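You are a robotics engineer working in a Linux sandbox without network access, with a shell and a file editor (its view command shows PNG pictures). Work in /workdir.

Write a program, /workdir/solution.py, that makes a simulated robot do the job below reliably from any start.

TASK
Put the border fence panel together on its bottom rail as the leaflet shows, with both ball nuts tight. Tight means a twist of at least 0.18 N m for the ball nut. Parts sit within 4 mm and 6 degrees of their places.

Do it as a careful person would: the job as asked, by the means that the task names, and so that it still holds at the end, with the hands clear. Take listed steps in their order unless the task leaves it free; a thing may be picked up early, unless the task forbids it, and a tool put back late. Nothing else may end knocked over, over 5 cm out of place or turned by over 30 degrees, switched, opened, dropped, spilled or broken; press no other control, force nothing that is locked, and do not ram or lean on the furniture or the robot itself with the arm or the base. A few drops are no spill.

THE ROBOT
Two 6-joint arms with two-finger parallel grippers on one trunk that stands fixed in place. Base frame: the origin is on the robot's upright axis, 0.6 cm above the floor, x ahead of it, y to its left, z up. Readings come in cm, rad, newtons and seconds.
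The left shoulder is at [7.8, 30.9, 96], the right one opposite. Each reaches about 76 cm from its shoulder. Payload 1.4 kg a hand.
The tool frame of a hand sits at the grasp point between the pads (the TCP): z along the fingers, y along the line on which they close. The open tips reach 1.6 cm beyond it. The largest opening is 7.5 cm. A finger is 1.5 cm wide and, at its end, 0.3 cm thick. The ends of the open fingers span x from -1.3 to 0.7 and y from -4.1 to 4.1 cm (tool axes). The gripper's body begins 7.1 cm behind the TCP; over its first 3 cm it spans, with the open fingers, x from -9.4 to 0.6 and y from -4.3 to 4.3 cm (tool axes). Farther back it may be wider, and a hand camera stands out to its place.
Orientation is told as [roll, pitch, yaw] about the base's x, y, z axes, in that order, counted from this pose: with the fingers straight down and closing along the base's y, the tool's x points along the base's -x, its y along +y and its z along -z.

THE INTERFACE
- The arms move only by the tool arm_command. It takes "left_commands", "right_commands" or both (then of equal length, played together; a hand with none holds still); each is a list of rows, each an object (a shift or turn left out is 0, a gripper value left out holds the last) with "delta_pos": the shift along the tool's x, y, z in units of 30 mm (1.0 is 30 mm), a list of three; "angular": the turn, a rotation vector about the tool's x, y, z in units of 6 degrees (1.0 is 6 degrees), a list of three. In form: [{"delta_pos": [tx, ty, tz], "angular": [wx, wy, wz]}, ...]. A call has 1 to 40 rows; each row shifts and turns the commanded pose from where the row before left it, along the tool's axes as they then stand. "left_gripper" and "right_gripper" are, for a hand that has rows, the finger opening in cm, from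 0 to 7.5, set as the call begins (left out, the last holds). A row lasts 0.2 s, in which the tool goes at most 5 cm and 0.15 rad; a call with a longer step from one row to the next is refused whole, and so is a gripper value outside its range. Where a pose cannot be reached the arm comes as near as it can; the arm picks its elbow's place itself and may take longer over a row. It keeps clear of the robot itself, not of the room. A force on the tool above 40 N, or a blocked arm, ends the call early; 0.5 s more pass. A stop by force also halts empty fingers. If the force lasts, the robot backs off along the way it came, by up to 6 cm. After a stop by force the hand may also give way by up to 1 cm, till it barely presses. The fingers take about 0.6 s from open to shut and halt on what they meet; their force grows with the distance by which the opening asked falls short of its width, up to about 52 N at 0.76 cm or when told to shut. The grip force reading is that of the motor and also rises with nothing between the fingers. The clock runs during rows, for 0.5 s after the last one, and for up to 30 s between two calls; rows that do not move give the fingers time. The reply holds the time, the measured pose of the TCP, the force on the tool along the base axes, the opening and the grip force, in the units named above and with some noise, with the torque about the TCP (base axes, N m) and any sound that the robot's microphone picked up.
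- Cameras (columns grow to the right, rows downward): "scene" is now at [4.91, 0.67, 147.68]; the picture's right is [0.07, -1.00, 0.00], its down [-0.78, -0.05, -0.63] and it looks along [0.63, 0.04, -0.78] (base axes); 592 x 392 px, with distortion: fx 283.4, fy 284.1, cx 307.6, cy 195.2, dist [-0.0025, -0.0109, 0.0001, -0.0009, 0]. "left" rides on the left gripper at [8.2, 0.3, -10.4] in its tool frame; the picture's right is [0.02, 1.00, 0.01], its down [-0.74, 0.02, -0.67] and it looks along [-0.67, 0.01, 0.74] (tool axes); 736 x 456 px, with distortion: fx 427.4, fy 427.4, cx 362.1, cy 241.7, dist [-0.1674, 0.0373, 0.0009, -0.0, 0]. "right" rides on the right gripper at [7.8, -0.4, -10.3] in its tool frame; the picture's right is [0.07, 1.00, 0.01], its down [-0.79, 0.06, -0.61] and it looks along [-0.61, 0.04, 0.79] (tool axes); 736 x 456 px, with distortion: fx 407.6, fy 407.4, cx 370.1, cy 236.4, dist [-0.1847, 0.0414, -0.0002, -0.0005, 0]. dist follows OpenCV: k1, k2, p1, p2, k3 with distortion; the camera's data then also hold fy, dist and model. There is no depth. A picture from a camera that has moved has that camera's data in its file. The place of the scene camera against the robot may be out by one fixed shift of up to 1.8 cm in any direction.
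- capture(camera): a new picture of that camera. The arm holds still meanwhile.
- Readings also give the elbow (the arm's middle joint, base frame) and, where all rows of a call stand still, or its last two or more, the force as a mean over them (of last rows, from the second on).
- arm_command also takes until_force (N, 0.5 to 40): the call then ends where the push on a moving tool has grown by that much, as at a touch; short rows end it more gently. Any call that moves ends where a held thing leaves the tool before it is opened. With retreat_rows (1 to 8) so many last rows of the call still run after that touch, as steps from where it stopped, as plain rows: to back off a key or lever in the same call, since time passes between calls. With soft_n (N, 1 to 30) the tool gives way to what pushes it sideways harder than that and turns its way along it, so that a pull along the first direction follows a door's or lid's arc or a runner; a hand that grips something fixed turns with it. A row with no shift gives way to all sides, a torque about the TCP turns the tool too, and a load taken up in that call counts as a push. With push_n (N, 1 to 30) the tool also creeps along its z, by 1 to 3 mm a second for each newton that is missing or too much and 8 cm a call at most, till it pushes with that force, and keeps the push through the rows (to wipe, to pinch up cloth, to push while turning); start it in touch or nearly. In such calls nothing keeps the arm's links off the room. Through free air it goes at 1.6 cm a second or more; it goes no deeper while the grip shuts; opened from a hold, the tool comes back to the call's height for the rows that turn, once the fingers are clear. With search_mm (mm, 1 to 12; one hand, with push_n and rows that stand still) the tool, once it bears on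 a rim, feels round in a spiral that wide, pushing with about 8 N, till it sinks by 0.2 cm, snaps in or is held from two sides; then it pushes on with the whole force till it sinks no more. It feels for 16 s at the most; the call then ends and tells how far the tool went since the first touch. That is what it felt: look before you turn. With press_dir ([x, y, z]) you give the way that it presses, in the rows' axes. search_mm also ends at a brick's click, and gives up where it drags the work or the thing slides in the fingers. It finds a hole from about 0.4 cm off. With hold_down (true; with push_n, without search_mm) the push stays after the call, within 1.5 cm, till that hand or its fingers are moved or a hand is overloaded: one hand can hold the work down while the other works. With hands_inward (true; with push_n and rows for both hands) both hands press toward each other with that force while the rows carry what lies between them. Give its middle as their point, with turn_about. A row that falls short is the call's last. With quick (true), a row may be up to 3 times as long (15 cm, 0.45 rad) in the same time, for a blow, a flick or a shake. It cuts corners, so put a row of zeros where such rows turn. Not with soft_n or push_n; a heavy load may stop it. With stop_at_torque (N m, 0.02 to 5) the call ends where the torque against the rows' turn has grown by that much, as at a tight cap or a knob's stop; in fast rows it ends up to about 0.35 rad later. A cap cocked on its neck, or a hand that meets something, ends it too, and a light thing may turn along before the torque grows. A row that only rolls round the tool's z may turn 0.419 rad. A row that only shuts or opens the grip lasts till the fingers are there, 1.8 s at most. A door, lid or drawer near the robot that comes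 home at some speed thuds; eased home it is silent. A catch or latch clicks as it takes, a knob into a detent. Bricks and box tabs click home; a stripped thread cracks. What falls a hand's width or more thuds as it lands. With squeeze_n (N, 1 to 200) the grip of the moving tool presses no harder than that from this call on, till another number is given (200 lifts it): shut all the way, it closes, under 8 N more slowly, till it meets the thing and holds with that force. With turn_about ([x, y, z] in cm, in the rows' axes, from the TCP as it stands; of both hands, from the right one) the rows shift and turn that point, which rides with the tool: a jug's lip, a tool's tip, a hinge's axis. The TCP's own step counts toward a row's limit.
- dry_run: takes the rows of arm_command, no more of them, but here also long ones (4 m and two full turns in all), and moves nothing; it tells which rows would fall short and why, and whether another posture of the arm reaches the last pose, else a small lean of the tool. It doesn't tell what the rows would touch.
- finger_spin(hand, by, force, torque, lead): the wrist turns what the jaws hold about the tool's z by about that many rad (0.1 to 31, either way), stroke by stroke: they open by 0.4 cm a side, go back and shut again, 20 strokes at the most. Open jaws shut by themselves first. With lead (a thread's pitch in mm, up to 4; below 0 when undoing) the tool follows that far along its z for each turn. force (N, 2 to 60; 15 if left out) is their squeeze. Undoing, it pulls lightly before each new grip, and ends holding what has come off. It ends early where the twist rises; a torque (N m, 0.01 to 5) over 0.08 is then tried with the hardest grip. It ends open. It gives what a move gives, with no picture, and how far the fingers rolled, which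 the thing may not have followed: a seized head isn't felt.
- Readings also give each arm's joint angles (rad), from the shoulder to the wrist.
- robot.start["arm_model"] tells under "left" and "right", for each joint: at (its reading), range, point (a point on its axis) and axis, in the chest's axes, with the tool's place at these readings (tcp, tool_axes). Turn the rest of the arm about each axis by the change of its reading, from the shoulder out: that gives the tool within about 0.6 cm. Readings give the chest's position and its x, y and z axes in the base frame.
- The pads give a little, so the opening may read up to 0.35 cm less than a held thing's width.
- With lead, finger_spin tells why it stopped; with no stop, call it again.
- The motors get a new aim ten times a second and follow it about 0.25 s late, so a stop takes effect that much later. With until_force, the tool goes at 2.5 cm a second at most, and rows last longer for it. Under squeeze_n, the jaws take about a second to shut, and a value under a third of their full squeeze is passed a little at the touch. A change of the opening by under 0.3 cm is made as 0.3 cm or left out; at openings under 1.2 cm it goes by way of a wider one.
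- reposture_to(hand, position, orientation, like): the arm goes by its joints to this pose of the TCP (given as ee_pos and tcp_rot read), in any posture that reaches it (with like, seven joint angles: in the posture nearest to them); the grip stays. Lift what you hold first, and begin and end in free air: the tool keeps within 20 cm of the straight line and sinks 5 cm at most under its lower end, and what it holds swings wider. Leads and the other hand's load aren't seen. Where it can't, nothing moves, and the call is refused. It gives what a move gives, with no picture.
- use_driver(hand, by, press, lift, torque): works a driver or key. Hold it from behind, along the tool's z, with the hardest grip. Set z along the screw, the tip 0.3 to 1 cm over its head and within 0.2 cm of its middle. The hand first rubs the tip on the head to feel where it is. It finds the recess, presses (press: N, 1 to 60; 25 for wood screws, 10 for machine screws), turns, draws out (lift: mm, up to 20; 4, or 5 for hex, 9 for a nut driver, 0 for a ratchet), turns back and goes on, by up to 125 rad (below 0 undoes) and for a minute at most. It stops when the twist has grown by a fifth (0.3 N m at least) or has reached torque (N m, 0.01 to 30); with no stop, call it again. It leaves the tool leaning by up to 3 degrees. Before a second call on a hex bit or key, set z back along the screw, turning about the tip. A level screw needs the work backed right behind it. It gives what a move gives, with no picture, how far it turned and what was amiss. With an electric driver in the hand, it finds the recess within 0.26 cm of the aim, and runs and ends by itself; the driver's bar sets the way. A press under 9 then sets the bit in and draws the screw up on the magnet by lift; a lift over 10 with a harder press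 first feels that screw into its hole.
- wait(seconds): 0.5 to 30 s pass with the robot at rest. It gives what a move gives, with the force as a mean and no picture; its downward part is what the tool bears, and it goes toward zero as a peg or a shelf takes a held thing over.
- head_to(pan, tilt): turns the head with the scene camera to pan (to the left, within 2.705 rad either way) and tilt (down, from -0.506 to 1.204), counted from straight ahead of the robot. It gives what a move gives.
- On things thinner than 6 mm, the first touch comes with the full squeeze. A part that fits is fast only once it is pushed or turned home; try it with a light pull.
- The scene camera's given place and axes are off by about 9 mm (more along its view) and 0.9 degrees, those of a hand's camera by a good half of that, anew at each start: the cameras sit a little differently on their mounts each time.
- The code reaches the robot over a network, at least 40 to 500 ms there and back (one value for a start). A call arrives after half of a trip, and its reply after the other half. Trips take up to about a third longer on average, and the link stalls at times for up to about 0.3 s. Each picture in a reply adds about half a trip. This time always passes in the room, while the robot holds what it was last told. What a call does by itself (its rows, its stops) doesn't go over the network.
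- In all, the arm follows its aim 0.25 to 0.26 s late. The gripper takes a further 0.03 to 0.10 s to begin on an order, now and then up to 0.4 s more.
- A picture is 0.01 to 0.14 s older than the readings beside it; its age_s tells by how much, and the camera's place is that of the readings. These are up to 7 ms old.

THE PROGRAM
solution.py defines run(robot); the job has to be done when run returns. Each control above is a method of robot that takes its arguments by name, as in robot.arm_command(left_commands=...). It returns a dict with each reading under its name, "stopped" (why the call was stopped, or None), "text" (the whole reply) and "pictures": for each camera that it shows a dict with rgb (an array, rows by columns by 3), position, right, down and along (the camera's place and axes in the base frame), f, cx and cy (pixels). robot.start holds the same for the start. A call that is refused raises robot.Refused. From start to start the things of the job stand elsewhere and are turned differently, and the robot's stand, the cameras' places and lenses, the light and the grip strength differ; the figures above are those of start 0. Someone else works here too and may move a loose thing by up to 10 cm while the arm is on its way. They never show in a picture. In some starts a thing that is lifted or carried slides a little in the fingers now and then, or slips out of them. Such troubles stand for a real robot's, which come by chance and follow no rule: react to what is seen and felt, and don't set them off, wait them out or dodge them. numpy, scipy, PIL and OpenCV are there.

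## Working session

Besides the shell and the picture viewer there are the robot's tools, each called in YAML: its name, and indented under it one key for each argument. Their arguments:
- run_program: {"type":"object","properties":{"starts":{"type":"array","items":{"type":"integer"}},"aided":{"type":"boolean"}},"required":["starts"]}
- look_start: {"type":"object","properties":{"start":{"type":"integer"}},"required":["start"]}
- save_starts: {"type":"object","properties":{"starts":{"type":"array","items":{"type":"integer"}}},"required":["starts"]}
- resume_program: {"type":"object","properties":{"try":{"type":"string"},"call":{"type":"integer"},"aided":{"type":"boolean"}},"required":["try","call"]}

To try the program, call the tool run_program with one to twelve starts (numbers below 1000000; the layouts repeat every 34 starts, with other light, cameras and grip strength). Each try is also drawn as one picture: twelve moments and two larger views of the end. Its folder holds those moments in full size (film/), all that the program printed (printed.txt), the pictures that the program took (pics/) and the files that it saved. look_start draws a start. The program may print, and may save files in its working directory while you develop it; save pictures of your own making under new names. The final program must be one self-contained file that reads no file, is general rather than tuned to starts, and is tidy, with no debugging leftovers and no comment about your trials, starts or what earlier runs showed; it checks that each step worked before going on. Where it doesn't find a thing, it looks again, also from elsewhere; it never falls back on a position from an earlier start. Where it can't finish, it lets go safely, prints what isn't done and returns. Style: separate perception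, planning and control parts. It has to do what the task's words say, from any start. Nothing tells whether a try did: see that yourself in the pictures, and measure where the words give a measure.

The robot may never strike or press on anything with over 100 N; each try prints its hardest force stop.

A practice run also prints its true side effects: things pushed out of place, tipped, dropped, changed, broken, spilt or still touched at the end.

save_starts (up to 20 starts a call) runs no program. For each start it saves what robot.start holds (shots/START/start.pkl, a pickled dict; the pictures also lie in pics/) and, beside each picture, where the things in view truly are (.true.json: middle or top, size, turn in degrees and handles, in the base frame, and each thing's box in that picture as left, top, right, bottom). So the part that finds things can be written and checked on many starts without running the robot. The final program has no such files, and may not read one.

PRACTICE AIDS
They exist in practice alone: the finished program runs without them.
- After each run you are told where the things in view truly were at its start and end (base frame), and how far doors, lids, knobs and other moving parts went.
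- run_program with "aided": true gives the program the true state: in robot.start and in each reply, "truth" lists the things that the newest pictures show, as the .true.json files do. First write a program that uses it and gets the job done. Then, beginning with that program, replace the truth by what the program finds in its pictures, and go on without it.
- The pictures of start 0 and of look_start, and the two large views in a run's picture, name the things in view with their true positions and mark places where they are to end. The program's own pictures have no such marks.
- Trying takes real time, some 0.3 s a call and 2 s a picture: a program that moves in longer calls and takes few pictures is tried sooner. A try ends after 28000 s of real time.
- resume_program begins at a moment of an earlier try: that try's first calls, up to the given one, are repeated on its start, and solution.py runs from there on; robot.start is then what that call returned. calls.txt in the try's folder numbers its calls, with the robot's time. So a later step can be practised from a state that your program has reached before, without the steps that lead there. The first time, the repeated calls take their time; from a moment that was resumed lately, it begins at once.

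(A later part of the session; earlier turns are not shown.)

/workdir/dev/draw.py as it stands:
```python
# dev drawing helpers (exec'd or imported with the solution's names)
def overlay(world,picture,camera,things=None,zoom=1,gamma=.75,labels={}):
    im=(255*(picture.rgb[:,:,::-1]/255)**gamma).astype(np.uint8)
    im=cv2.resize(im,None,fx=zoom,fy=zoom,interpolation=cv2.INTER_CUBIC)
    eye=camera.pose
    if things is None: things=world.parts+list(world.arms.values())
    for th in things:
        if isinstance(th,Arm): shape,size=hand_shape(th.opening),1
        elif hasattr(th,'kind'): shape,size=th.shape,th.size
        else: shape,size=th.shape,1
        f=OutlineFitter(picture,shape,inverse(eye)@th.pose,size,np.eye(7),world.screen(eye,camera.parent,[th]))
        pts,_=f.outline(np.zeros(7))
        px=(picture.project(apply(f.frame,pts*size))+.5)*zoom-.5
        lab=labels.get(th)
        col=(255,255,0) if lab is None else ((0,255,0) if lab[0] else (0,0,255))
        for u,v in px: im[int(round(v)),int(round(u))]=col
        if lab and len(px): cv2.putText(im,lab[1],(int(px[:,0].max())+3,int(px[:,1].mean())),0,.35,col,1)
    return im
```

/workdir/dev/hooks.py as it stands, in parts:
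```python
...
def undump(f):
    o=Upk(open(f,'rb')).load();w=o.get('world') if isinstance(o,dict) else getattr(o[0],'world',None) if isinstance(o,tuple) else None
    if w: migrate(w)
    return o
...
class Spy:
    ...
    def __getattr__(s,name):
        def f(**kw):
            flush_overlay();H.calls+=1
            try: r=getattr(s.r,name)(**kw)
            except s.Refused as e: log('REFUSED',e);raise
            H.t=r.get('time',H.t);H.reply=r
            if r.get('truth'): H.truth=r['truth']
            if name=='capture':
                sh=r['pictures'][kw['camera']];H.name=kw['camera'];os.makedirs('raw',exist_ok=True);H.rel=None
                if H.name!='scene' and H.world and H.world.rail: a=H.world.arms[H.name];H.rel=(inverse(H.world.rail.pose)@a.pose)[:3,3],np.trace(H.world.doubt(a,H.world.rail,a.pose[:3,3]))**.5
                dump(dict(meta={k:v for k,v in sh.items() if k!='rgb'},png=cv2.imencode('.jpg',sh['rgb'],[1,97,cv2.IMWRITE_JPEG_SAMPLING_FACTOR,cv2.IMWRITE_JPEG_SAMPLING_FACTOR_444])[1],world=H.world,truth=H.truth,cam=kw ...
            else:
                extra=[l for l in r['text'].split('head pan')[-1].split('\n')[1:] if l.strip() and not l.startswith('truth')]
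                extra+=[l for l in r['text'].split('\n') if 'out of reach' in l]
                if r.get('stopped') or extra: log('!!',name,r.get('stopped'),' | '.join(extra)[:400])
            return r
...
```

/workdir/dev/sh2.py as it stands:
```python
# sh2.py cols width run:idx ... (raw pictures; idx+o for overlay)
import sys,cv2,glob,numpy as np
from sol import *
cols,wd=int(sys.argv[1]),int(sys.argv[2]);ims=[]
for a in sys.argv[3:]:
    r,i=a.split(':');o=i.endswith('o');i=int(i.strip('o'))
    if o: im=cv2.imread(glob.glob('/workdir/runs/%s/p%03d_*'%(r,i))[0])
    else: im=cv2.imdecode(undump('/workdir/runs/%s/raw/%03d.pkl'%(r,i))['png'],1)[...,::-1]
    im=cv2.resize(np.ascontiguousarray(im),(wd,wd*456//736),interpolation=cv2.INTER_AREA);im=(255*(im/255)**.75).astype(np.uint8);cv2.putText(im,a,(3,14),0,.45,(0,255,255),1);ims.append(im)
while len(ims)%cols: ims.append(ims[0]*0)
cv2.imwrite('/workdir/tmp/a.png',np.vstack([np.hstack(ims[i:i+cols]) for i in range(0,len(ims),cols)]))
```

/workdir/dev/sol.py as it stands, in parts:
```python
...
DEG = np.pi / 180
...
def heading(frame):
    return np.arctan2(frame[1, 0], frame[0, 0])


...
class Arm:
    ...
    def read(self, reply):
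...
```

```bash
cd /workdir/dev; sed -i "s/k=='MOVE' and 'open 0.0' in r/k=='MOVE' and 'SHOVE' in r/" S; ./S 042
```

```text
042_start11 [88] k 0.937/0.938 worst 0.5; +nut[ 53. -39.] 79; +nut[ 37. -16.] 79
  sh sh sh pl tw5 tw3 po po DRAG@364 <379 picket shoe did not come along> t=876 1243s
042_start14 [118] k 0.963/0.963 worst 0.1; MISS picket shoe [46. 46.]; MISS plain picket [52. 47.]; MISS bud finial [ 47. -30.]; MISS picket shoe [30. 29.]; MISS twisted picket [51. 41.]; MISS bud finial [ 72. -32.]; M
  sh <218 picket shoe is not where it was put> sh <312 picket shoe is not where it was put> sh_ <480 picket shoe does not come over its hole> sh!!! <801 !!None heard: thud> <810 plain picket is not where it was put> DRAG@850 pl9(y-12 t0) tw7(y-15 t0) po4(y-13 t0) <1125 end post does not sit right> po_ po2(y-13 t0) po2(y-13 t0) <1278 end post does not sit right> <1314 end post is not to be seen where it was> po_ <1476 end post does not go in> <1536 end post does not go in> <1596 end post does not go in> t=4411 5208s
042_start17 [57] k 0.948/0.950 worst 0.3; +nut[ 51. -21.] 79; +nut[ 30. -23.] 55
  sh sh <122 !!stopped in row 5 (left hand): the held thing left the tool> <122 picket shoe is not in fingers> <149 picket shoe is not to be seen where it was> po_ po_ sh sh pl pl tw tw po2 po <475 !!stopped in row 6 (left hand): the held thing left the tool> <476 punched top rail is not in fingers> <496 !!stopped in row 3 (left hand): the held thing left the tool> <497 punched top rail is not in fingers> <518 !!stopped in row 6 (left hand): the held thing left the tool> <518 punched top rail is not in fingers> to!! <599 left arm cannot reach that far> nu3 fi fi fi fi t=1769 2653s
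042_start19 [65] k 1.055/1.056 worst 0.2; +nut[34. -3.] 79; +nut[ 44. -29.] 79
  sh <93 !!None left hand out of reach, approached as far as the arm > <94 !!None left hand out of reach, approached as far as the arm > <95 !!None left hand out of reach, approached as far as the arm > <96 !!None left hand out of reach, approached as far as the arm > <97 !!None left hand out of reach, approached as far as the arm > <98 !!None left hand out of reach, approached as far as the arm > <99 fingers do not get round picket shoe> sh! sh DRAG@147 sh pl3 pl tw4 tw po po to nu <591 !!None right hand out of reach, approached as far as the arm> nu fi fi fi_ fi fi t=1669 2872s
042_start20 [58] k 1.045/1.050 worst 0.4; +nut[67. -3.] 80; +nut[ 74. -30.] 79
  sh sh sh sh pl pl tw nu_ tw4 po po to4 <500 !!None right hand out of reach, approached as far as the arm> nu7 fi_ <706 !!None right hand out of reach, approached as far as the arm> <708 ball nut is not where it was put> nu fi fi fi2 fi2 t=1929 3001s
042_start21 [52] k 1.002/1.000 worst 0.3; +nut[ 29. -57.] 79; +nut[ 30. -27.] 79
  <61 picket shoe is not in fingers> sh sh sh po_ sh_ sh <284 plain picket does not go in> pl17 pl tw tw3 po po_ po to nu nu2 fi2 fi fi fi t=1647 2704s
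042_start34 [62] k 0.988/0.988 worst 0.7; +nut[ 66. -21.] 79; +nut[ 36. -32.] 79
  sh! sh sh <168 fingers do not get round picket shoe> po_! <204 fingers do not get round picket shoe> sh_!! sh!! nu_ pl <347 plain picket does not sit right> pl pl3 tw4 tw po po_ po to nu nu_ nu fi fi fi fi t=1799 2791s
042_start47 [57] k 1.052/1.050 worst 0.3; +nut[ 37. -45.] 79; +nut[ 20. -26.] 79
  sh sh sh <146 fingers do not get round picket shoe> <160 !!stopped in row 7 (left hand): the held thing left the tool> <160 picket shoe is not in fingers> <176 !!None left hand out of reach, approached as far as the arm > <178 !!None left hand out of reach, approached as far as the arm > <178 left arm was stopped on its way> <180 !!None left hand out of reach, approached as far as the arm > <187 !!None left hand out of reach, approached as far as the arm > <188 !!None left hand out of reach, approached as far as the arm > <189 !!None left hand out of reach, approached as far as the arm > <190 !!None left hand out of reach, approached as far as the arm > <191 !!None left hand out of reach, approached as far as the arm > <192 !!None left hand out of reach, approached as far as the arm > <192 fingers do not get round picket shoe> sh_!!! sh pl pl5 tw tw4 po po to nu nu2 fi fi fi <821 !!stopped in row 6 (right hand): the force on the tool passe> <822 !!None stops so far: 1, the hardest at 47 N> <823 !!None stops so far: 1, the hardest at 47 N> <824 !!None stops so far: 1, the hardest at 47 N> <825 !!None stops so far: 1, the hardest at 47 N> <826 bud finial does not sit in fingers as it should> <828 !!None stops so far: 1, the hardest at 47 N> <829 !!None stops so far: 1, the hardest at 47 N> <831 !!None stops so far: 1, the hardest at 47 N> <832 !!None stops so far: 1, the hardest at 47 N> <833 !!None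 stops so far: 1, the hardest at 47 N> <834 !!None stops so far: 1, the hardest at 47 N> <835 !!None stops so far: 1, the hardest at 47 N> <836 !!None stops so far: 1, the hardest at 47 N> <838 !!None stops so far: 1, the hardest at 47 N> <839 !!None stops so far: 1, the hardest at 47 N> <840 !!None stops so far: 1, the hardest at 47 N> <842 !!None stops so far: 1, the hardest at 47 N> <843 !!None stops so far: 1, the hardest at 47 N> <844 !!None stops so far: 1, the hardest at 47 N> <845 !!None stops so far: 1, the hardest at 47 N> <846 !!None stops so far: 1, the hardest at 47 N> <848 !!None stops so far: 1, the hardest at 47 N> <849 !!None stops so far: 1, the hardest at 47 N> <850 !!None stops so far: 1, the hardest at 47 N> <851 !!None stops so far: 1, the hardest at 47 N> fi <854 !!None stops so far: 1, the hardest at 47 N> <855 !!None stops so far: 1, the hardest at 47 N> <856 !!None stops so far: 1, the hardest at 47 N> <858 !!None stops so far: 1, the hardest at 47 N> <859 !!None stops so far: 1, the hardest at 47 N> <860 !!None stops so far: 1, the hardest at 47 N> <862 !!None stops so far: 1, the hardest at 47 N> t=1727 2606s
```

```bash
cd /workdir/dev; sed -i "s/if l.strip() and not l.startswith('truth')\]/if l.strip() and not l.startswith(('truth','stops so'))]/" hooks.py; python3 - <<'E'
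s=open('S').read()
s=s.replace("        elif k=='!!': out.append('<%s !!%s>'%(c,r[12:70]))","""        elif k=='!!':
            tag='OOR' if 'out of reach' in r else 'LEFT' if 'left the tool' in r else 'FORCE' if 'force on the' in r else r[12:60] if 'so far' not in r else ''
            if tag and not (out and tag in out[-1]): out.append('%s@%s'%(tag,c))""")
open('S','w').write(s)
E
grep -h "out of reach" ../runs/042*/log.txt | sed 's/!! arm_command None//; s/hand out of reach, approached as far as the arm can//' | cut -c1-200 | awk 'NR%2==1' ; ./R 042_start14 0 40 zzz 200; python3 sh2.py 2 800 042_start14:0o 042_start14:2o 042_start14:3o 042_start14:4o
```

```text
[93 221]  left : row 3 (row 3: the arm would meet the robot's body; short by 0.3 cm and 0.0 rad)
[95 222]  left : row 1 (row 1: the arm would meet the robot's body; short by 0.9 cm and 0.017 rad)
[97 224]  left : row 1 (row 1: the arm would meet the robot's body; short by 1.5 cm and 0.035 rad)
[591 1096]  right : row 11 (row 11: the arm would meet the other arm; short by 0.1 cm and 0.105 rad)
[706 1363]  right : row 4 (row 4: the arm would meet the robot's body; short by 0.5 cm and 0.0 rad)
[178 396]  left : row 2 (row 2: the arm would meet the robot's body; short by 0.5 cm and 0.035 rad)
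[187 408]  left : row 3 (row 3: the arm would meet the robot's body; short by 0.3 cm and 0.017 rad)
[189 410]  left : row 1 (row 1: the arm would meet the robot's body; short by 0.8 cm and 0.035 rad)
[191 412]  left : row 1 (row 1: the arm would meet the robot's body; short by 1.0 cm and 0.052 rad)
[4 14] pic 0 scene  bo:0.97/3 !le:0.79/10 ba:0.82/2 !bo:0.79/2 !po:0.86/2 !po:0.80/2 !tw:0.95/1 !pl:0.85/0 !pl:0.89/1 !tw:0.87/1 pu:0.89/12 !fi:0.90/1 !fi:0.87/1 !fi:0.87/0 !fi:0.87/1 !nu:0.97/0 !sh:0
[6 24] pic 1 left d0.00/2.71 hand:0.86/4
[9 31] pic 2 left d1.47/2.03 bo:0.94/5 hand:0.94/4
[12 37] pic 3 left d0.01/0.56 !bo:0.27/13 hand:0.87/3
[15 43] pic 4 left d0.00/0.51 !bo:0.43/9 hand:0.90/2
[18 51] pic 5 right d0.00/2.14 hand:0.78/8
[21 60] pic 6 right d0.00/1.29 !bo:0.41/8 hand:0.91/1
[24 66] pic 7 right d0.00/1.42 !bo:0.38/27 hand:0.89/3
[27 72] pic 8 right d0.00/1.53 !bo:0.36/25 hand:0.79/1
[30 82] pic 9 left d0.00/0.68 !bo:0.36/16
[33 100] pic 10 left d0.06/0.74 !ba:0.62/3 po:0.98/3 po:0.84/1 pl:0.96/5 tw:0.74/1 sh:0.97/3 sh:0.93/4 sh:0.85/6
[36 109] pic 11 left d0.27/0.45 ba:0.78/13 po:0.95/4 po:0.93/2 pl:0.94/3 tw:0.87/3 sh:0.97/7 sh:0.83/0 tw:0.87/1
[39 119] pic 12 left d0.00/0.31 !bo:0.37/20
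[40 119] pic 13 scene  !bo:0.41/16 ba:0.85/2 !bo:0.74/0 po:0.91/21 po:0.94/4 pl:0.98/0 tw:0.90/2 tw:0.92/1 pl:0.95/1
```

View /workdir/tmp/a.png

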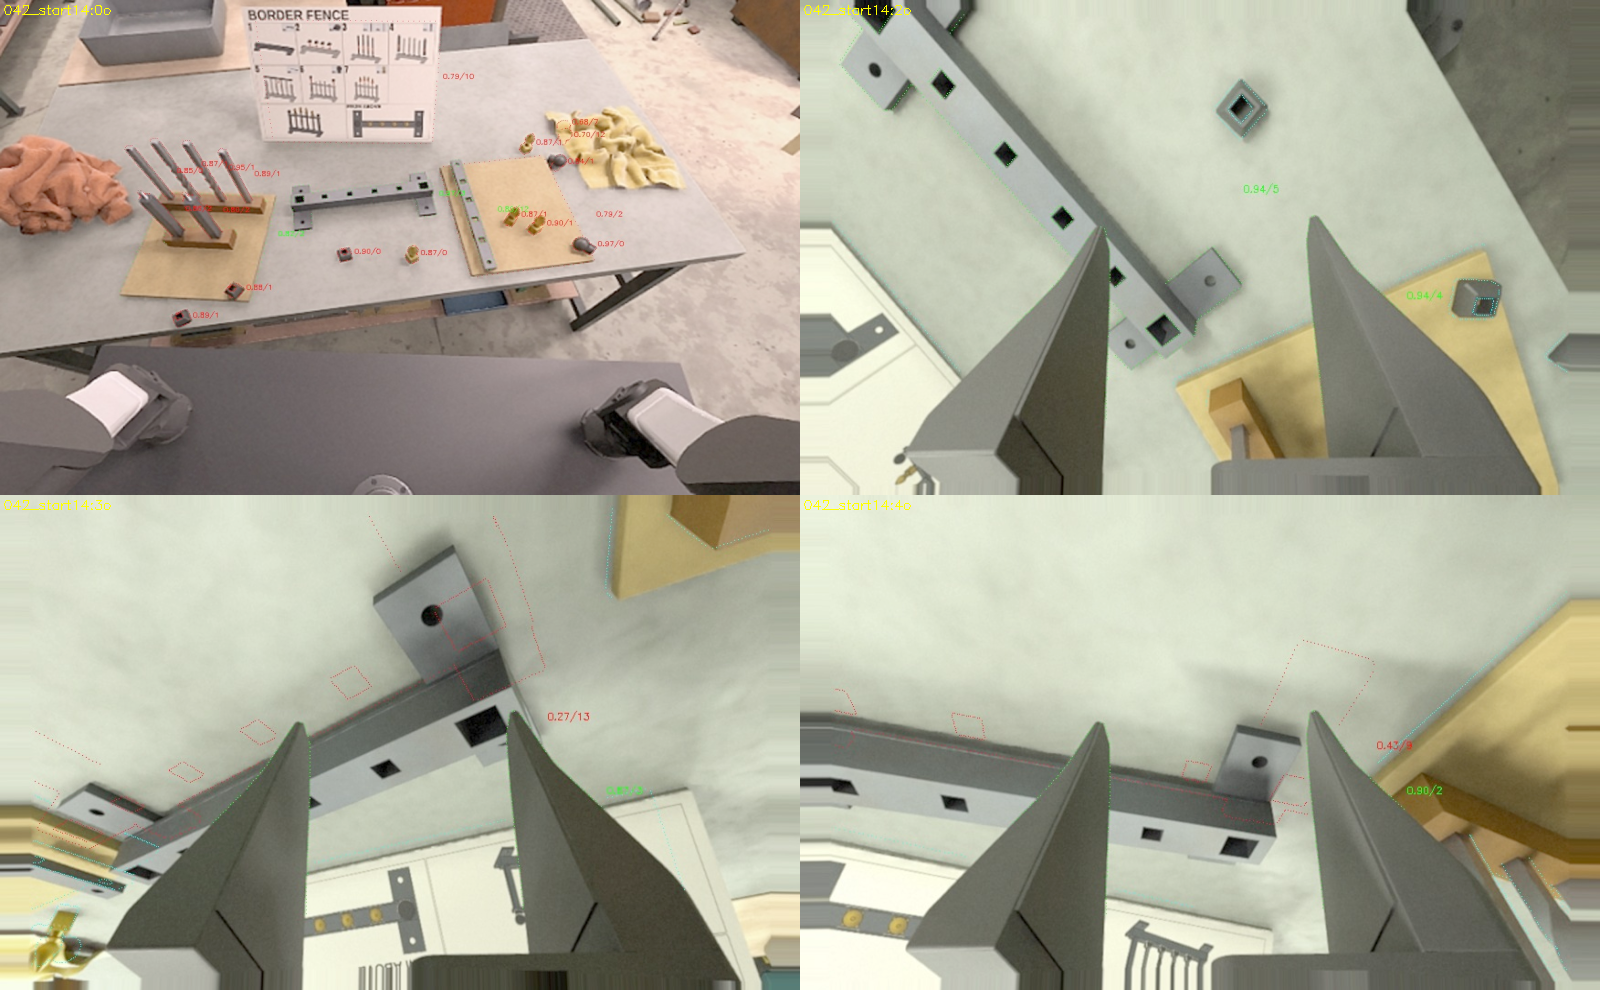

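```bash
cd /workdir/dev; grep " pic " ../runs/042_start14/log.txt | grep -o "pic [0-9]* [a-z]\|!\?bo:[0-9./]*" | tr '\n' ' ' | sed 's/pic /\n/g' | grep bo | head -48 | tr '\n' '|'; cat > h11.py <<'E'
from sol import *
last=None
for n in range(0,140,1):
    d=undump('/workdir/runs/042_start14/raw/%03d.pkl'%n);w=d['world'];t=[t for t in d['truth'] if t['name']=='bottom rail']
    if not w or not w.rail or not t: continue
    v=np.r_[w.rail.centre,heading(w.rail.pose)/DEG,t[0]['centre'],t[0]['yaw']]
    if last is None or np.abs(v-last).max()>1: print(n,d['cam'],v.round(1));last=v
E
python3 h11.py; sed -n '/^class OutlineFitter/,$p' src/20_outline.py
```

```text
0 s bo:0.97/3 !bo:0.79/2 |2 l bo:0.94/5 |3 l !bo:0.27/13 |4 l !bo:0.43/9 |6 r !bo:0.41/8 |7 r !bo:0.38/27 |8 r !bo:0.36/25 |9 l !bo:0.36/16 |12 l !bo:0.37/20 |13 s !bo:0.41/16 !bo:0.74/0 |14 r bo:0.86/28 |16 l !bo:0.49/24 |17 s !bo:0.95/0 |18 l !bo:0.65/30 |19 s bo:0.88/1 !bo:0.97/5 |21 r !bo:0.43/17 |22 s !bo:0.94/2 !bo:0.98/4 |23 r !bo:0.28/16 |24 s !bo:0.90/1 !bo:1.00/0 |25 s !bo:0.93/2 !bo:0.97/2 |26 r !bo:0.49/11 |27 s !bo:0.93/2 !bo:0.92/1 |29 r !bo:0.15/8 |30 l bo:0.78/3 |32 s !bo:0.93/2 !bo:0.96/3 |33 r !bo:0.45/6 |34 s !bo:0.93/1 !bo:0.93/0 |35 r !bo:0.32/15 |36 s !bo:0.94/2 !bo:0.88/0 |37 l bo:0.94/3 |38 l bo:0.95/1 |39 l bo:0.95/1 |40 s !bo:0.93/2 !bo:0.96/3 |41 r !bo:0.42/6 |42 s !bo:0.94/2 !bo:0.85/1 |44 r !bo:0.27/4 |45 s !bo:0.92/2 !bo:0.90/1 |46 s !bo:0.93/2 !bo:0.90/2 |47 s !bo:0.94/2 !bo:0.98/3 |49 r !bo:0.41/4 |50 l bo:0.85/1 |51 r !bo:0.47/14 |52 s !bo:0.91/2 !bo:0.84/1 |53 l bo:0.98/2 |54 r !bo:0.23/4 |55 s !bo:0.70/1 !bo:0.97/0 |56 r !bo:0.29/9 |57 s !bo:0.88/1 !bo:0.86/1 |1 left [ 56.3   7.2  75.5 -79.6  54.5   6.4  76.2 -80. ]
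3 left [ 55.1   6.4  75.8 -79.4  59.9   6.   76.2 -79. ]
14 right [ 57.1   5.2  75.6 -82.6  59.9   6.   76.2 -79. ]
15 right [ 58.3   5.8  75.9 -80.3  59.9   6.   76.2 -79. ]
20 left [ 61.1   6.7  76.1 -78.8  59.9   6.   76.2 -79. ]
77 left [ 58.4   6.3  76.2 -77.8  59.9   6.   76.2 -79. ]
79 scene [ 61.3   6.6  76.2 -78.5  59.9   6.   76.2 -79. ]
101 right [ 58.4   5.8  76.2 -78.9  59.9   6.   76.2 -79. ]
104 scene [ 61.3   6.7  76.2 -78.3  59.9   6.   76.2 -79. ]
class OutlineFitter:
    """Finds a shape in a picture near a predicted pose, within that pose's covariance."""

    def __init__(self, picture, shape, frame, size, covariance, screen):
        self.picture, self.shape, self.frame, self.size, self.screen = picture, shape, frame, size, screen
        spread, axes = np.linalg.eigh(covariance)
        self.root = axes * np.sqrt(np.maximum(spread, 1e-14))
        self.spacing, self.shown = 4.0, 0.0

    def placed(self, change):
        return self.frame @ from_twist(change), self.size * np.exp(change[6])

    def outline(self, change):
        """Visible outline points in the shape's own axes, and their picture normals."""
        shape, (frame, size) = self.shape, self.placed(change)
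        eye = inverse(frame)[:3, 3] / size
        facing = np.einsum("eij,ej->ei", shape.normals, unit(eye - shape.ends[:, 0]))
        edges = np.flatnonzero(np.where(shape.is_rim, facing[:, 0] > 0.25, facing.prod(axis=1) < 0))
        ends = self.picture.project(apply(frame, shape.ends[edges] * size))
        lengths = np.minimum(norm(ends[:, 1] - ends[:, 0]), 900) * np.where(shape.is_rim[edges], 1.5, 1) + 1e-6
        self.spacing = np.clip(lengths.sum() / 90, 1.2, 4.0)
        marks = np.r_[0, np.cumsum(lengths)]
        stations = np.arange(self.spacing / 2, marks[-1], self.spacing)
        index = np.searchsorted(marks, stations) - 1
        edges, length = edges[index], lengths[index]
        share = 0.5 + ((stations - marks[index]) / length - 0.5) * np.where(length > 6, 1 - 3 / length, 1)
        start, run = shape.ends[edges, 0], shape.ends[edges, 1] - shape.ends[edges, 0]
        points = start + share[:, None] * run
        rim = shape.is_rim[edges]
        outward = np.where(rim[:, None], shape.normals[edges, 1], shape.normals[edges].sum(axis=1))
        plane = unit(np.cross(run, start - eye))
        plane *= np.sign((plane * outward).sum(axis=1))[:, None]
        beside = points + plane * (1.5 * norm(points - eye) / self.picture.focal)[:, None]
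        enter, leave = slab_crossings(eye, beside, shape.slabs)
        crossed = (enter < leave) & (np.arange(len(shape.slabs)) != shape.owner[edges, None])
        keep = ~(crossed & ((enter < 1) | ~(rim[:, None] | shape.is_motley))).any(axis=1)
        seen = apply(frame, points * size)
        whole = keep.sum()
        keep &= self.picture.shows(seen)
        keep[keep] = ~self.screen.hides(seen[keep])
        self.shown = keep.sum() / max(whole, 1)
        return points[keep], unit((plane[keep] @ frame[:3, :3].T)[:, :2])

    def flow(self, change, points):
        """Pixels of the points, and how they move with the whitened unknowns."""
        frame, size = self.placed(change)
        points = points * size
        seen = apply(frame, points)
        lens = np.zeros((len(points), 2, 3))
        lens[:, 0, 0] = lens[:, 1, 1] = 1
        lens[:, :, 2] = -seen[:, :2] / seen[:, 2:]
        slide = (lens * (self.picture.focal / seen[:, 2, None, None])) @ frame[:3, :3]
        rates = np.concatenate([slide, np.cross(points[:, None], slide), slide @ points[..., None]], axis=2)
        return self.picture.project(seen), rates @ self.root

    def coarse_guesses(self, points, normals):
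        """Random search over the covariance, on edge maps that get sharper each round."""
        some = np.searchsorted(np.cumsum(emphasis(normals)), np.linspace(0.005, 0.995, min(90, len(points))))
        normals = normals[some]
        pixels, rates = self.flow(np.zeros(7), points[some])
        _, spread, ways = np.linalg.svd(np.einsum("ni,nik->nk", normals, rates), full_matrices=False)
        spread /= np.sqrt(len(some))
        if spread[0] < 0.8:
            return [np.zeros(7)]
        margin = 4 * norm(rates).max() + 8
        limit = np.array(self.picture.valid.shape[::-1])
        low = np.clip(pixels.min(axis=0) - margin, 0, limit - 8).astype(int)
        high = np.clip(pixels.max(axis=0) + margin, low + 8, limit).astype(int)
        maps = np.pad(self.picture.edge_maps(low, high), ((0, 0), (1, 1), (1, 1)))
        direction = np.round(np.arctan2(normals[:, 1], normals[:, 0]) / np.pi * EDGE_DIRECTIONS).astype(int)
        flat_rates = rates.reshape(-1, 7).T.astype(np.float32)

        def cells(blur):
            return np.prod(np.maximum(1, 3.5 * spread / (blur + 0.7)))

        blur = next((b for b in (0, 1, 2, 3, 4, 6) if cells(b) < 5000), 8)
        random = np.random.default_rng(0)
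        guesses = random.normal(0, 1.3, (int(np.clip(4 * cells(blur), 200, 30000)), 7)) * (spread > 0.3 * blur + 0.2)
        while True:
            wide = np.array([cv2.dilate(m, np.ones((2 * blur + 1,) * 2)) for m in maps])
            moved = ((guesses @ ways).astype(np.float32) @ flat_rates).reshape(len(guesses), -1, 2)
            spots = (moved + (pixels - low + 1.5).astype(np.float32)).astype(np.int32)
            merit = wide[direction % EDGE_DIRECTIONS, spots[..., 1].clip(0, wide.shape[1] - 1),
                         spots[..., 0].clip(0, wide.shape[2] - 1)].mean(axis=1) - 0.003 * norm(guesses) ** 2
            guesses = guesses[np.argsort(-merit)[:100]]
            if blur == 0:
                break
            stir = np.minimum(0.5 * (blur + 0.5) / (spread + 1e-9), 0.7) * (spread > 0.2)
            guesses = np.r_[guesses, np.repeat(guesses, 25, axis=0) + random.normal(0, 1, (2500, 7)) * stir]
            blur //= 2
        distinct = []
        for guess in guesses:
            if all(norm((guess - other) * spread) > 2.5 for other in distinct):
                distinct.append(guess)
        return [guess @ ways for guess in distinct[:3]]

    def refine(self, whitened):
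        """Robust Gauss-Newton steps on the distances between outline and picture edges."""
        unknowns = np.r_[whitened, 0]
        for step, reach in enumerate((4, 3, 2.5, 2, 2)):
            change = self.root @ unknowns[:7]
            if step in (0, 2):
                points, normals = self.outline(change)
                if len(points) < 12:
                    return None
            pixels, rates = self.flow(change, points)
            rates = np.c_[np.einsum("ni,nik->nk", normals, rates), np.full(len(points), OUTLINE_BIAS)]
            distance, trust = self.picture.find_edges(pixels, normals, reach)
            target = distance + rates @ unknowns
            for _ in range(4):
                miss = target - rates @ unknowns
                weight = trust / (1 + (miss / (0.4 * reach)) ** 2) ** 2 * self.spacing / (4 * EDGE_NOISE ** 2)
                information, pull = (rates.T * weight) @ rates, (rates.T * weight) @ target
                unknowns = np.linalg.solve(information + np.eye(8), pull)
        support = emphasis(normals) @ (trust * np.exp(-0.5 * ((target - rates @ unknowns) / 0.7) ** 4))
        via_bias = information[:7, 7] / (information[7, 7] + 1)
        information, pull = information[:7, :7] - np.outer(via_bias, information[7, :7]), pull[:7] - via_bias * pull[7]
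        unroot = np.linalg.inv(self.root)
        return Fit(self.root @ unknowns[:7], unroot.T @ information @ unroot, unroot.T @ pull,
                   support, unknowns @ unknowns, self.shown)

    def promise(self):
        """The information on the twist that a picture from here would give."""
        points, normals = self.outline(np.zeros(7))
        if len(points) < 25:
            return np.zeros((6, 6))
        rates = np.einsum("ni,nik->nk", normals, self.flow(np.zeros(7), points)[1]) @ np.linalg.inv(self.root)
        rates = (rates - rates.mean(axis=0))[:, :6]
        return rates.T @ rates * self.spacing / (8 * EDGE_NOISE ** 2)

    def fit(self):
        """The best fit, or None where too little of the shape is in view."""
        points, normals = self.outline(np.zeros(7))
        if len(points) < 20:
            return None
        fits = [self.refine(guess) for guess in self.coarse_guesses(points, normals)]
        return max(filter(None, fits), key=lambda fit: fit.merit, default=None)
```

```bash
cd /workdir/dev; cat k3.py | head -20; sed -n '/^class Arm/,/^class World/p' src/30_belief.py; python3 sh2.py 2 700 042_start14:13o 042_start14:17o
```

```text
from sol import *
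import sys
def load(run,n):
    r=undump('/workdir/runs/%s/raw/%03d.pkl'%(run,n));w=r['world'];return w,w.arms.get(r['cam']),Picture(dict(r['meta'],rgb=cv2.imdecode(r['png'],1))),r
class Arm:
    """Where an arm truly is, given its readings and its estimated errors.

    Each joint is off by a constant, by sag under gravity, by flex under the motor's effort,
    by backlash, by more near full stretch, and by a little jitter that is new at each move.
    The foot seems shifted by so much that fingers pointing down are about where they are read.
    """

    def __init__(self, world, name, reply, shot):
        self.world, self.name = world, name
        self.nominal_foot = shift(6, 30 * SIDES[name], 96)
        self.foot = Frame(world, self.nominal_foot @ turn(Y, -0.015), [2.5, 2.0, 1.5, 0.006, 0.01, 0.005])
        self.errors = np.array([[0] * 6, [0, 0, 0, 0.006, 0.006, 0], [-0.06] * 6, [-0.002] * 6, [0] * 6, [0] * 6], float)
        self.slot = world.allot(self, np.ravel([
            [0.01, 0.01, 0.012, 0.065, 0.03, 0.045], [0, 0.001, 0.002, 0.006, 0.008, 0.008],
            [0.06] * 6, [0.002] * 6, [0.03] * 6, [JITTER] * 6]))
        usual = shift(42, 25 * SIDES[name], 85) @ FINGERS_DOWN
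        self.joints = self.command = solve_joints(inverse(self.nominal_foot) @ usual)
        world.constrain(self.sensitivity()[:3], apply(inverse(self.pose), usual[:3, 3]), [0.4, 0.4, 0.2])
        self.command, self.lens = None, Picture(shot)
        self.read(reply)
        mount = inverse(self.nominal_foot @ forward(self.joints)) @ self.lens.told_pose
        self.camera = Frame(world, mount, [0.45, 0.45, 0.55, 0.005, 0.005, 0.005], self)

    def read(self, reply):
        axes = Rotation.from_euler("xyz", reply[f"{self.name}_tcp_rot"]).as_matrix()
        tool = inverse(self.nominal_foot) @ pose(axes, reply[f"{self.name}_ee_pos"]) @ FINGERS_DOWN
        side, raw = SIDES[self.name], reply[f"{self.name}_joint angles"]
        joints = np.array([-side * raw[0], raw[1], raw[3] - QUARTER, raw[4], side * (raw[5] - QUARTER), -side * raw[6]])
        links, weights = link_frames(joints), np.repeat([0.05, 0.5], 3)
        twists = joint_twists(links, links[6]) * weights[:, None]
        miss = to_twist(inverse(links[6]) @ tool) * weights
        joints += np.linalg.solve(twists.T @ twists + np.eye(6), twists.T @ miss).clip(-0.002, 0.002)
        if self.command is None:
            self.command = joints
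        else:
            self._renew_jitter(np.abs(joints - self.joints))
        self.joints = joints
        self.opening = reply[f"{self.name}_finger_gap"]
        self.force = np.array(reply.get(f"{self.name}_mean force", reply[f"{self.name}_ft_force"]))
        self.moment = np.array(reply[f"{self.name}_moment"])

    def _renew_jitter(self, travel):
        kept = np.exp(-np.maximum(travel - 0.001, 0) / 0.08)
        slot = np.arange(self.slot.stop - 6, self.slot.stop)
        covariance = self.world.covariance
        covariance[slot, :] *= kept[:, None]
        covariance[:, slot] *= kept
        covariance[slot, slot] += (1 - kept ** 2) * JITTER ** 2
        self.errors[-1] *= kept

    def _stretch(self, joints):
        """The share of the foot's seeming shift that is lost, since a nearly straight elbow cannot account for it."""
        half_bend = (joints[..., 2] - STRAIGHT_ELBOW) / 2
        x, y, z = (self.foot.pose - self.nominal_foot)[:3, 3]
        bearing, slant = joints[..., 0], joints[..., 1] + half_bend
        outward = (x * np.cos(bearing) + y * np.sin(bearing)) * np.sin(slant) + z * np.cos(slant)
        utmost = np.maximum(half_bend - np.copysign(LARGEST_ELBOW_ERROR / 2, outward), 0)
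        possible = FULL_SPAN * np.abs(np.cos(utmost) - np.cos(half_bend))
        return np.maximum(1 - possible / (np.abs(outward) + 1e-6), 0)

    def _stand(self, joints):
        lost = np.multiply.outer((self.nominal_foot - self.foot.pose)[:2, 3], self._stretch(joints))
        return shift(*lost) @ self.foot.pose

    def _error_terms(self, joints, effort):
        sag, ones = gravity_torques(joints), np.ones_like(joints)
        backlash = np.tanh(effort / 0.004 - sag / 0.05)
        return np.stack([ones, sag, effort * ones, backlash, self._stretch(joints)[..., None] * ones, ones], axis=-2)

    def deviation(self, joints, effort=0.0):
        return (self._error_terms(joints, effort) * self.errors).sum(axis=-2)

    def links(self, joints, effort=0.0):
        true = joints + self.deviation(joints, effort)
        return self._stand(true)[..., None, :, :] @ link_frames(true)

    @property
    def effort(self):
        return np.clip(self.command - self.joints, -0.08, 0.08)

    @property
    def pose(self):
        return self.links(self.joints, self.effort)[6]

    @property
    def load(self):
        return next((part for part in self.world.parts if part.parent is self), None)

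    def solve(self, tool):
        """The joint readings at which the tool truly has this pose."""
        true = solve_joints(inverse(self.foot.pose) @ tool)
        far = self._stretch(true) > 0
        for _ in range(5 * far.any()):
            true[far] = solve_joints(inverse(self._stand(true[far])) @ tool[far])
        return true - self.deviation(true)

    def joint_room(self, joints):
        """Distance to the stretched elbow or to the nearest limit, which holds for the read and the true angles."""
        offsets = self.errors[0]
        room = np.minimum(joints + offsets.clip(max=0) - JOINT_LOW, JOINT_HIGH - joints - offsets.clip(min=0))
        return np.nan_to_num(np.minimum(room.min(axis=-1), (joints[..., 2] + 1.2) / 3), nan=-1.0)

    def upset(self, far):
        """Admits that the hand may be off by about so far in this posture."""
        slot = np.arange(self.slot.stop - 6, self.slot.stop)
        self.world.covariance[slot, slot] += (0.008 * far) ** 2

    def sensitivity(self):
        links = self.links(self.joints, self.effort)
        rows = adjoint(inverse(links[6]) @ self.foot.pose) @ self.foot.sensitivity()
        twists = joint_twists(links, links[6])
        rows[:, self.slot] = np.hstack([twists * term for term in self._error_terms(self.joints, self.effort)])
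        return rows

    def correct(self, change):
        self.errors += change.reshape(self.errors.shape)

    def spheres(self, joints, opening, cargo=None):
        """Centres and radii of spheres that cover the arm, and a cargo given in tool axes."""
        hand = hand_spheres(opening, self.camera.local)
        if cargo is not None:
            hand = np.r_[hand, cargo]
        links = self.links(joints)
        frames = links[..., LINK_SPHERES[:, 0].astype(int), :3, :]
        on_links = np.einsum("...kij,kj->...ki", frames[..., :3], LINK_SPHERES[:, 1:4]) + frames[..., 3]
        on_hand = hand[:, :3] @ np.swapaxes(links[..., 6, :3, :3], -1, -2) + links[..., 6, None, :3, 3]
        return np.concatenate([on_links, on_hand], axis=-2), np.r_[LINK_SPHERES[:, 4], hand[:, 3]]


class KitSize:
    """The factor by which all parts differ from their nominal size."""

    def __init__(self, world):
        self.value = 1.0
        self.slot = world.allot(self, [0.04])

    def correct(self, change):
        self.value *= np.exp(change[0])


class World:
```

View /workdir/tmp/a.png

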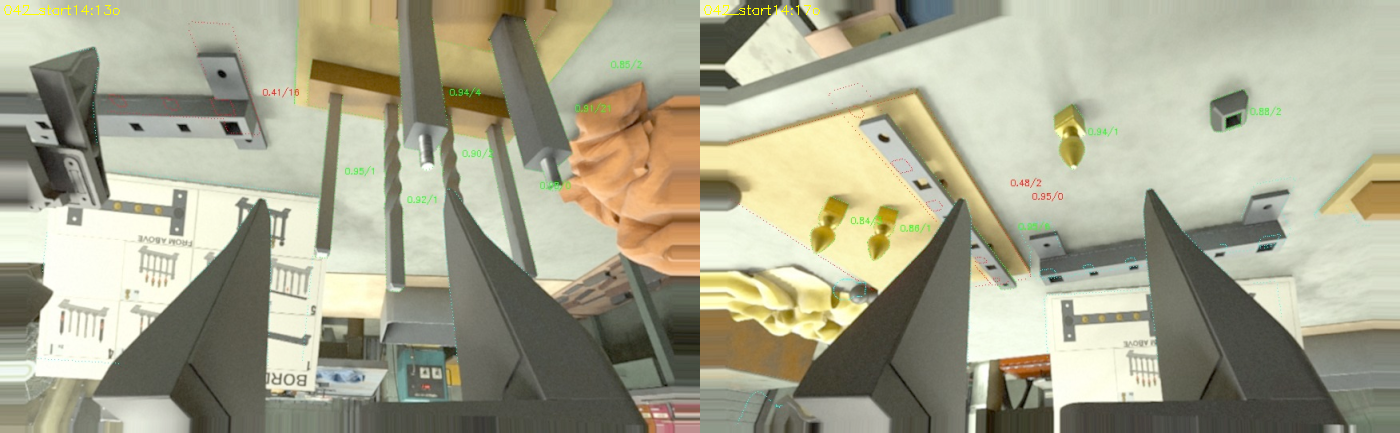

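```bash
cd /workdir/dev; wc -l src/*.py; cat src/80_job.py
```

```text
   452 src/10_model.py
   270 src/20_outline.py
   499 src/30_belief.py
   373 src/40_finder.py
   147 src/50_plan.py
   388 src/52_moves.py
    90 src/53_order.py
   144 src/55_views.py
   207 src/60_driver.py
    86 src/65_eyes.py
   353 src/70_skills.py
   186 src/80_job.py
  3195 total


# =============================================================================
# Control: the job
# =============================================================================

MOST_SETBACKS_IN_ALL = 40


class Job:
    def __init__(self, robot):
        self.robot, self.world = robot, World()
        for name in SIDES:
            self.world.arms[name] = Arm(self.world, name, robot.start, robot.start["pictures"][name])
        self.driver = Driver(robot, self.world)
        self.eyes = Eyes(robot, self.world, self.driver)
        self.hands = Hands(self.world, self.driver, self.eyes)
        self.part, self.bound_for = None, ()
        self.setbacks, self.idle_steps, self.may_skip = 0, 0, False

    def get_bearings(self):
        """Draws the arms in and aside, and finds the fixtures, turning the head if it must."""
        for arm in self.world.arms.values():
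            drawn_in = np.r_[arm.joints[0], PARKED[1:]]
            self.driver.follow(arm, np.r_[np.linspace(arm.joints, drawn_in, 8), np.linspace(drawn_in, parked(arm), 14)])
        self.driver.call("wait", seconds=0.5)
        pan, tilt = self.robot.start["head pan, tilt"]
        for aside in (0.3, -0.3, 0):
            scene = self.eyes.overview()
            if not self.world.missing(*FIXTURES):
                return scene
            self.driver.call("head_to", pan=pan + aside, tilt=tilt)
            self.world.head = None
        raise Setback("the bottom rail, the boards and the leaflet are not all to be seen")

    def calibrate(self, arm):
        """Learns the errors of an arm and its camera from views of the rail and of its own fingers."""
        world = self.world
        self.eyes.glance(arm, arm)
        for distances in ((28, 38), (20, 30), (18, 28)):
            last = unit(arm.camera.pose[:3, 3] - world.rail.centre)
            views = views_of_part(world, arm, world.rail, distances, lambda way: (way @ last < 0.88) & (way[:, 2] > 0.55))
            if self.hands.go_to_any(arm, views):
                self.eyes.glance(arm, world.rail, arm)

    def search(self, scene, most_views):
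        """Looks round with the hands, and in between with the head, till the kit is complete."""
        world = self.world
        search, vain_views = Search(world, scene, world.clue), 0
        for _ in range(most_views):
            if not world.missing(*LOOSE_KINDS):
                break
            vain_views += not world.unsure
            if vain_views % 5 == 2 or len(world.of_kind(*BARS)) < 6 and vain_views < 2:
                self.overlook()
                vain_views += 1
            arm, views = search.next_views()
            if self.hands.go_to_any(arm, views):
                self.eyes.look(arm)
                search.note_view(arm)
            else:
                self.hands.park(world.other(arm))
        world.clue = None

    def overlook(self):
        for arm in self.world.arms.values():
            self.hands.park(arm)
        return self.eyes.overview()

    def prepare(self):
        scene = self.get_bearings()
        for arm in self.world.arms.values():
            self.hands.park(self.world.other(arm))
            self.calibrate(arm)
        self.search(scene, 25)
        return True

    def recover(self):
        """After a setback: lets an empty hand open, and takes the hands up from the work."""
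        part = self.world.load
        if part and self.hands.has_load(part.parent):
            self.driver.glide(part.parent, shift(z=2) @ part.parent.pose)
        elif part:
            self.world.lose(part)
            self.driver.grip(part.parent, part.kind.width + 1.5)
            self.driver.glide(part.parent, standoff(part.kind, part.parent.pose))

    def take_stock(self):
        """Looks for what has been moved or lost, and notes what has been found in its seat."""
        world = self.world
        self.eyes.overview()
        if world.clue is not None:
            self.search(self.overlook(), 12)
        for part, seat in itertools.product(world.parts, open_seats(world)):
            if part.is_loose and part.kind is seat.kind and part.certainty == SURE and seat.misfit(part) < 0.8:
                part.seat = seat
                part.ride_on(world.rail)

    def look_again(self):
        """With no move in sight: searches for what is missing, and has a new look at what is wanted next."""
        world = self.world
        self.search(self.overlook(), 15)
        for part in world.of_kind(*(seat.kind for seat in ready_steps(world)[0])):
            if part.is_loose and part in world.parts:
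                self.hands.inspect(part, world.nearest_arm(part.centre), anew=True)

    def carry_out(self, move):
        log('MOVE' + ' SHOVE' * move.is_shove, move.part.kind.name, move.arm.name, move.part.centre, 'cost %.1f' % move.cost, 'hold', move.hold[:3, 3], 'tilt %.0f' % (np.arccos(-move.hold[2, 2]) / DEG), 'open %.1f' % move.opening, move.target.seat.x if move.target.seat else move.target.pose[:3, 3])
        self.part, self.bound_for = move.part, move.seats
        move.part.setbacks += 0.25 * (not move.target.seat)
        if move.part.is_held:
            self.hands.put(move)
        elif move.is_shove:
            self.hands.shove(move)
        else:
            self.hands.pick(move)

    def step(self):
        """Does what is due next. Tells whether anything is left that can be done."""
        world, self.part = self.world, None
        if world.load:
            move = seat_or_put_aside(world, self.bound_for * (world.load.setbacks < MOST_SETBACKS), world.load)
        else:
            self.take_stock()
            self.part = next(iter(slack_nuts(world)), None)
            if self.part and self.part.setbacks < MOST_SETBACKS:
                self.hands.tighten(self.part)
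                return True
            if not open_seats(world):
                return not self.passes_inspection()
            self.may_skip |= self.idle_steps > 1
            move = next_move(world, self.may_skip)
        self.idle_steps = 0 if move else self.idle_steps + 1
        if move:
            self.carry_out(move)
        elif not world.load:
            self.look_again()
        return self.idle_steps < 4

    def passes_inspection(self):
        """Looks at the finished panel with both hands. Tells whether every part is still in its seat."""
        for arm in self.world.arms.values():
            self.hands.park(self.world.other(arm))
            if self.hands.go_to_any(arm, views_of_part(self.world, arm, self.world.of_kind(TOP_RAIL)[0], (26, 40))):
                self.eyes.look(arm)
        return not open_seats(self.world)

    def attempt(self, action):
        """Gives what the action gives, or None after a setback, from which it recovers."""
        try:
            return action()
        except (Setback, ValueError) as setback:
            print(f"Setback: {setback}.")
            log('SETBACK', setback if isinstance(setback, Setback) else __import__('traceback').format_exc())
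            self.setbacks += 1
            if self.part:
                self.part.setbacks += 1
            with contextlib.suppress(Setback, ValueError):
                self.recover()
        return None

    def work(self):
        if any(self.attempt(self.prepare) for _ in range(3)):
            while self.setbacks < MOST_SETBACKS_IN_ALL and self.attempt(self.step) is not False:
                pass

    def stand_clear(self):
        """Puts down what is still held, and takes the arms away."""
        if self.world.load:
            self.attempt(functools.partial(self.hands.give_up_load, self.world.load.parent))
        for arm in 2 * list(self.world.arms.values()):
            self.attempt(functools.partial(self.hands.park, arm))

    def report(self):
        undone = [f"the {seat.kind.name} at {seat.x:+.0f} cm is not in place" for seat in open_seats(self.world)]
        undone += [f"the ball nut at {nut.seat.x:+.0f} cm is not tight" for nut in slack_nuts(self.world)]
        print(f"Not done: {'; '.join(undone)}." if undone else "The panel is together and both ball nuts are tight.")


def run(robot):
    job = Job(robot)
    try:
        job.work()
    finally:
        job.stand_clear()
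        job.report()
```

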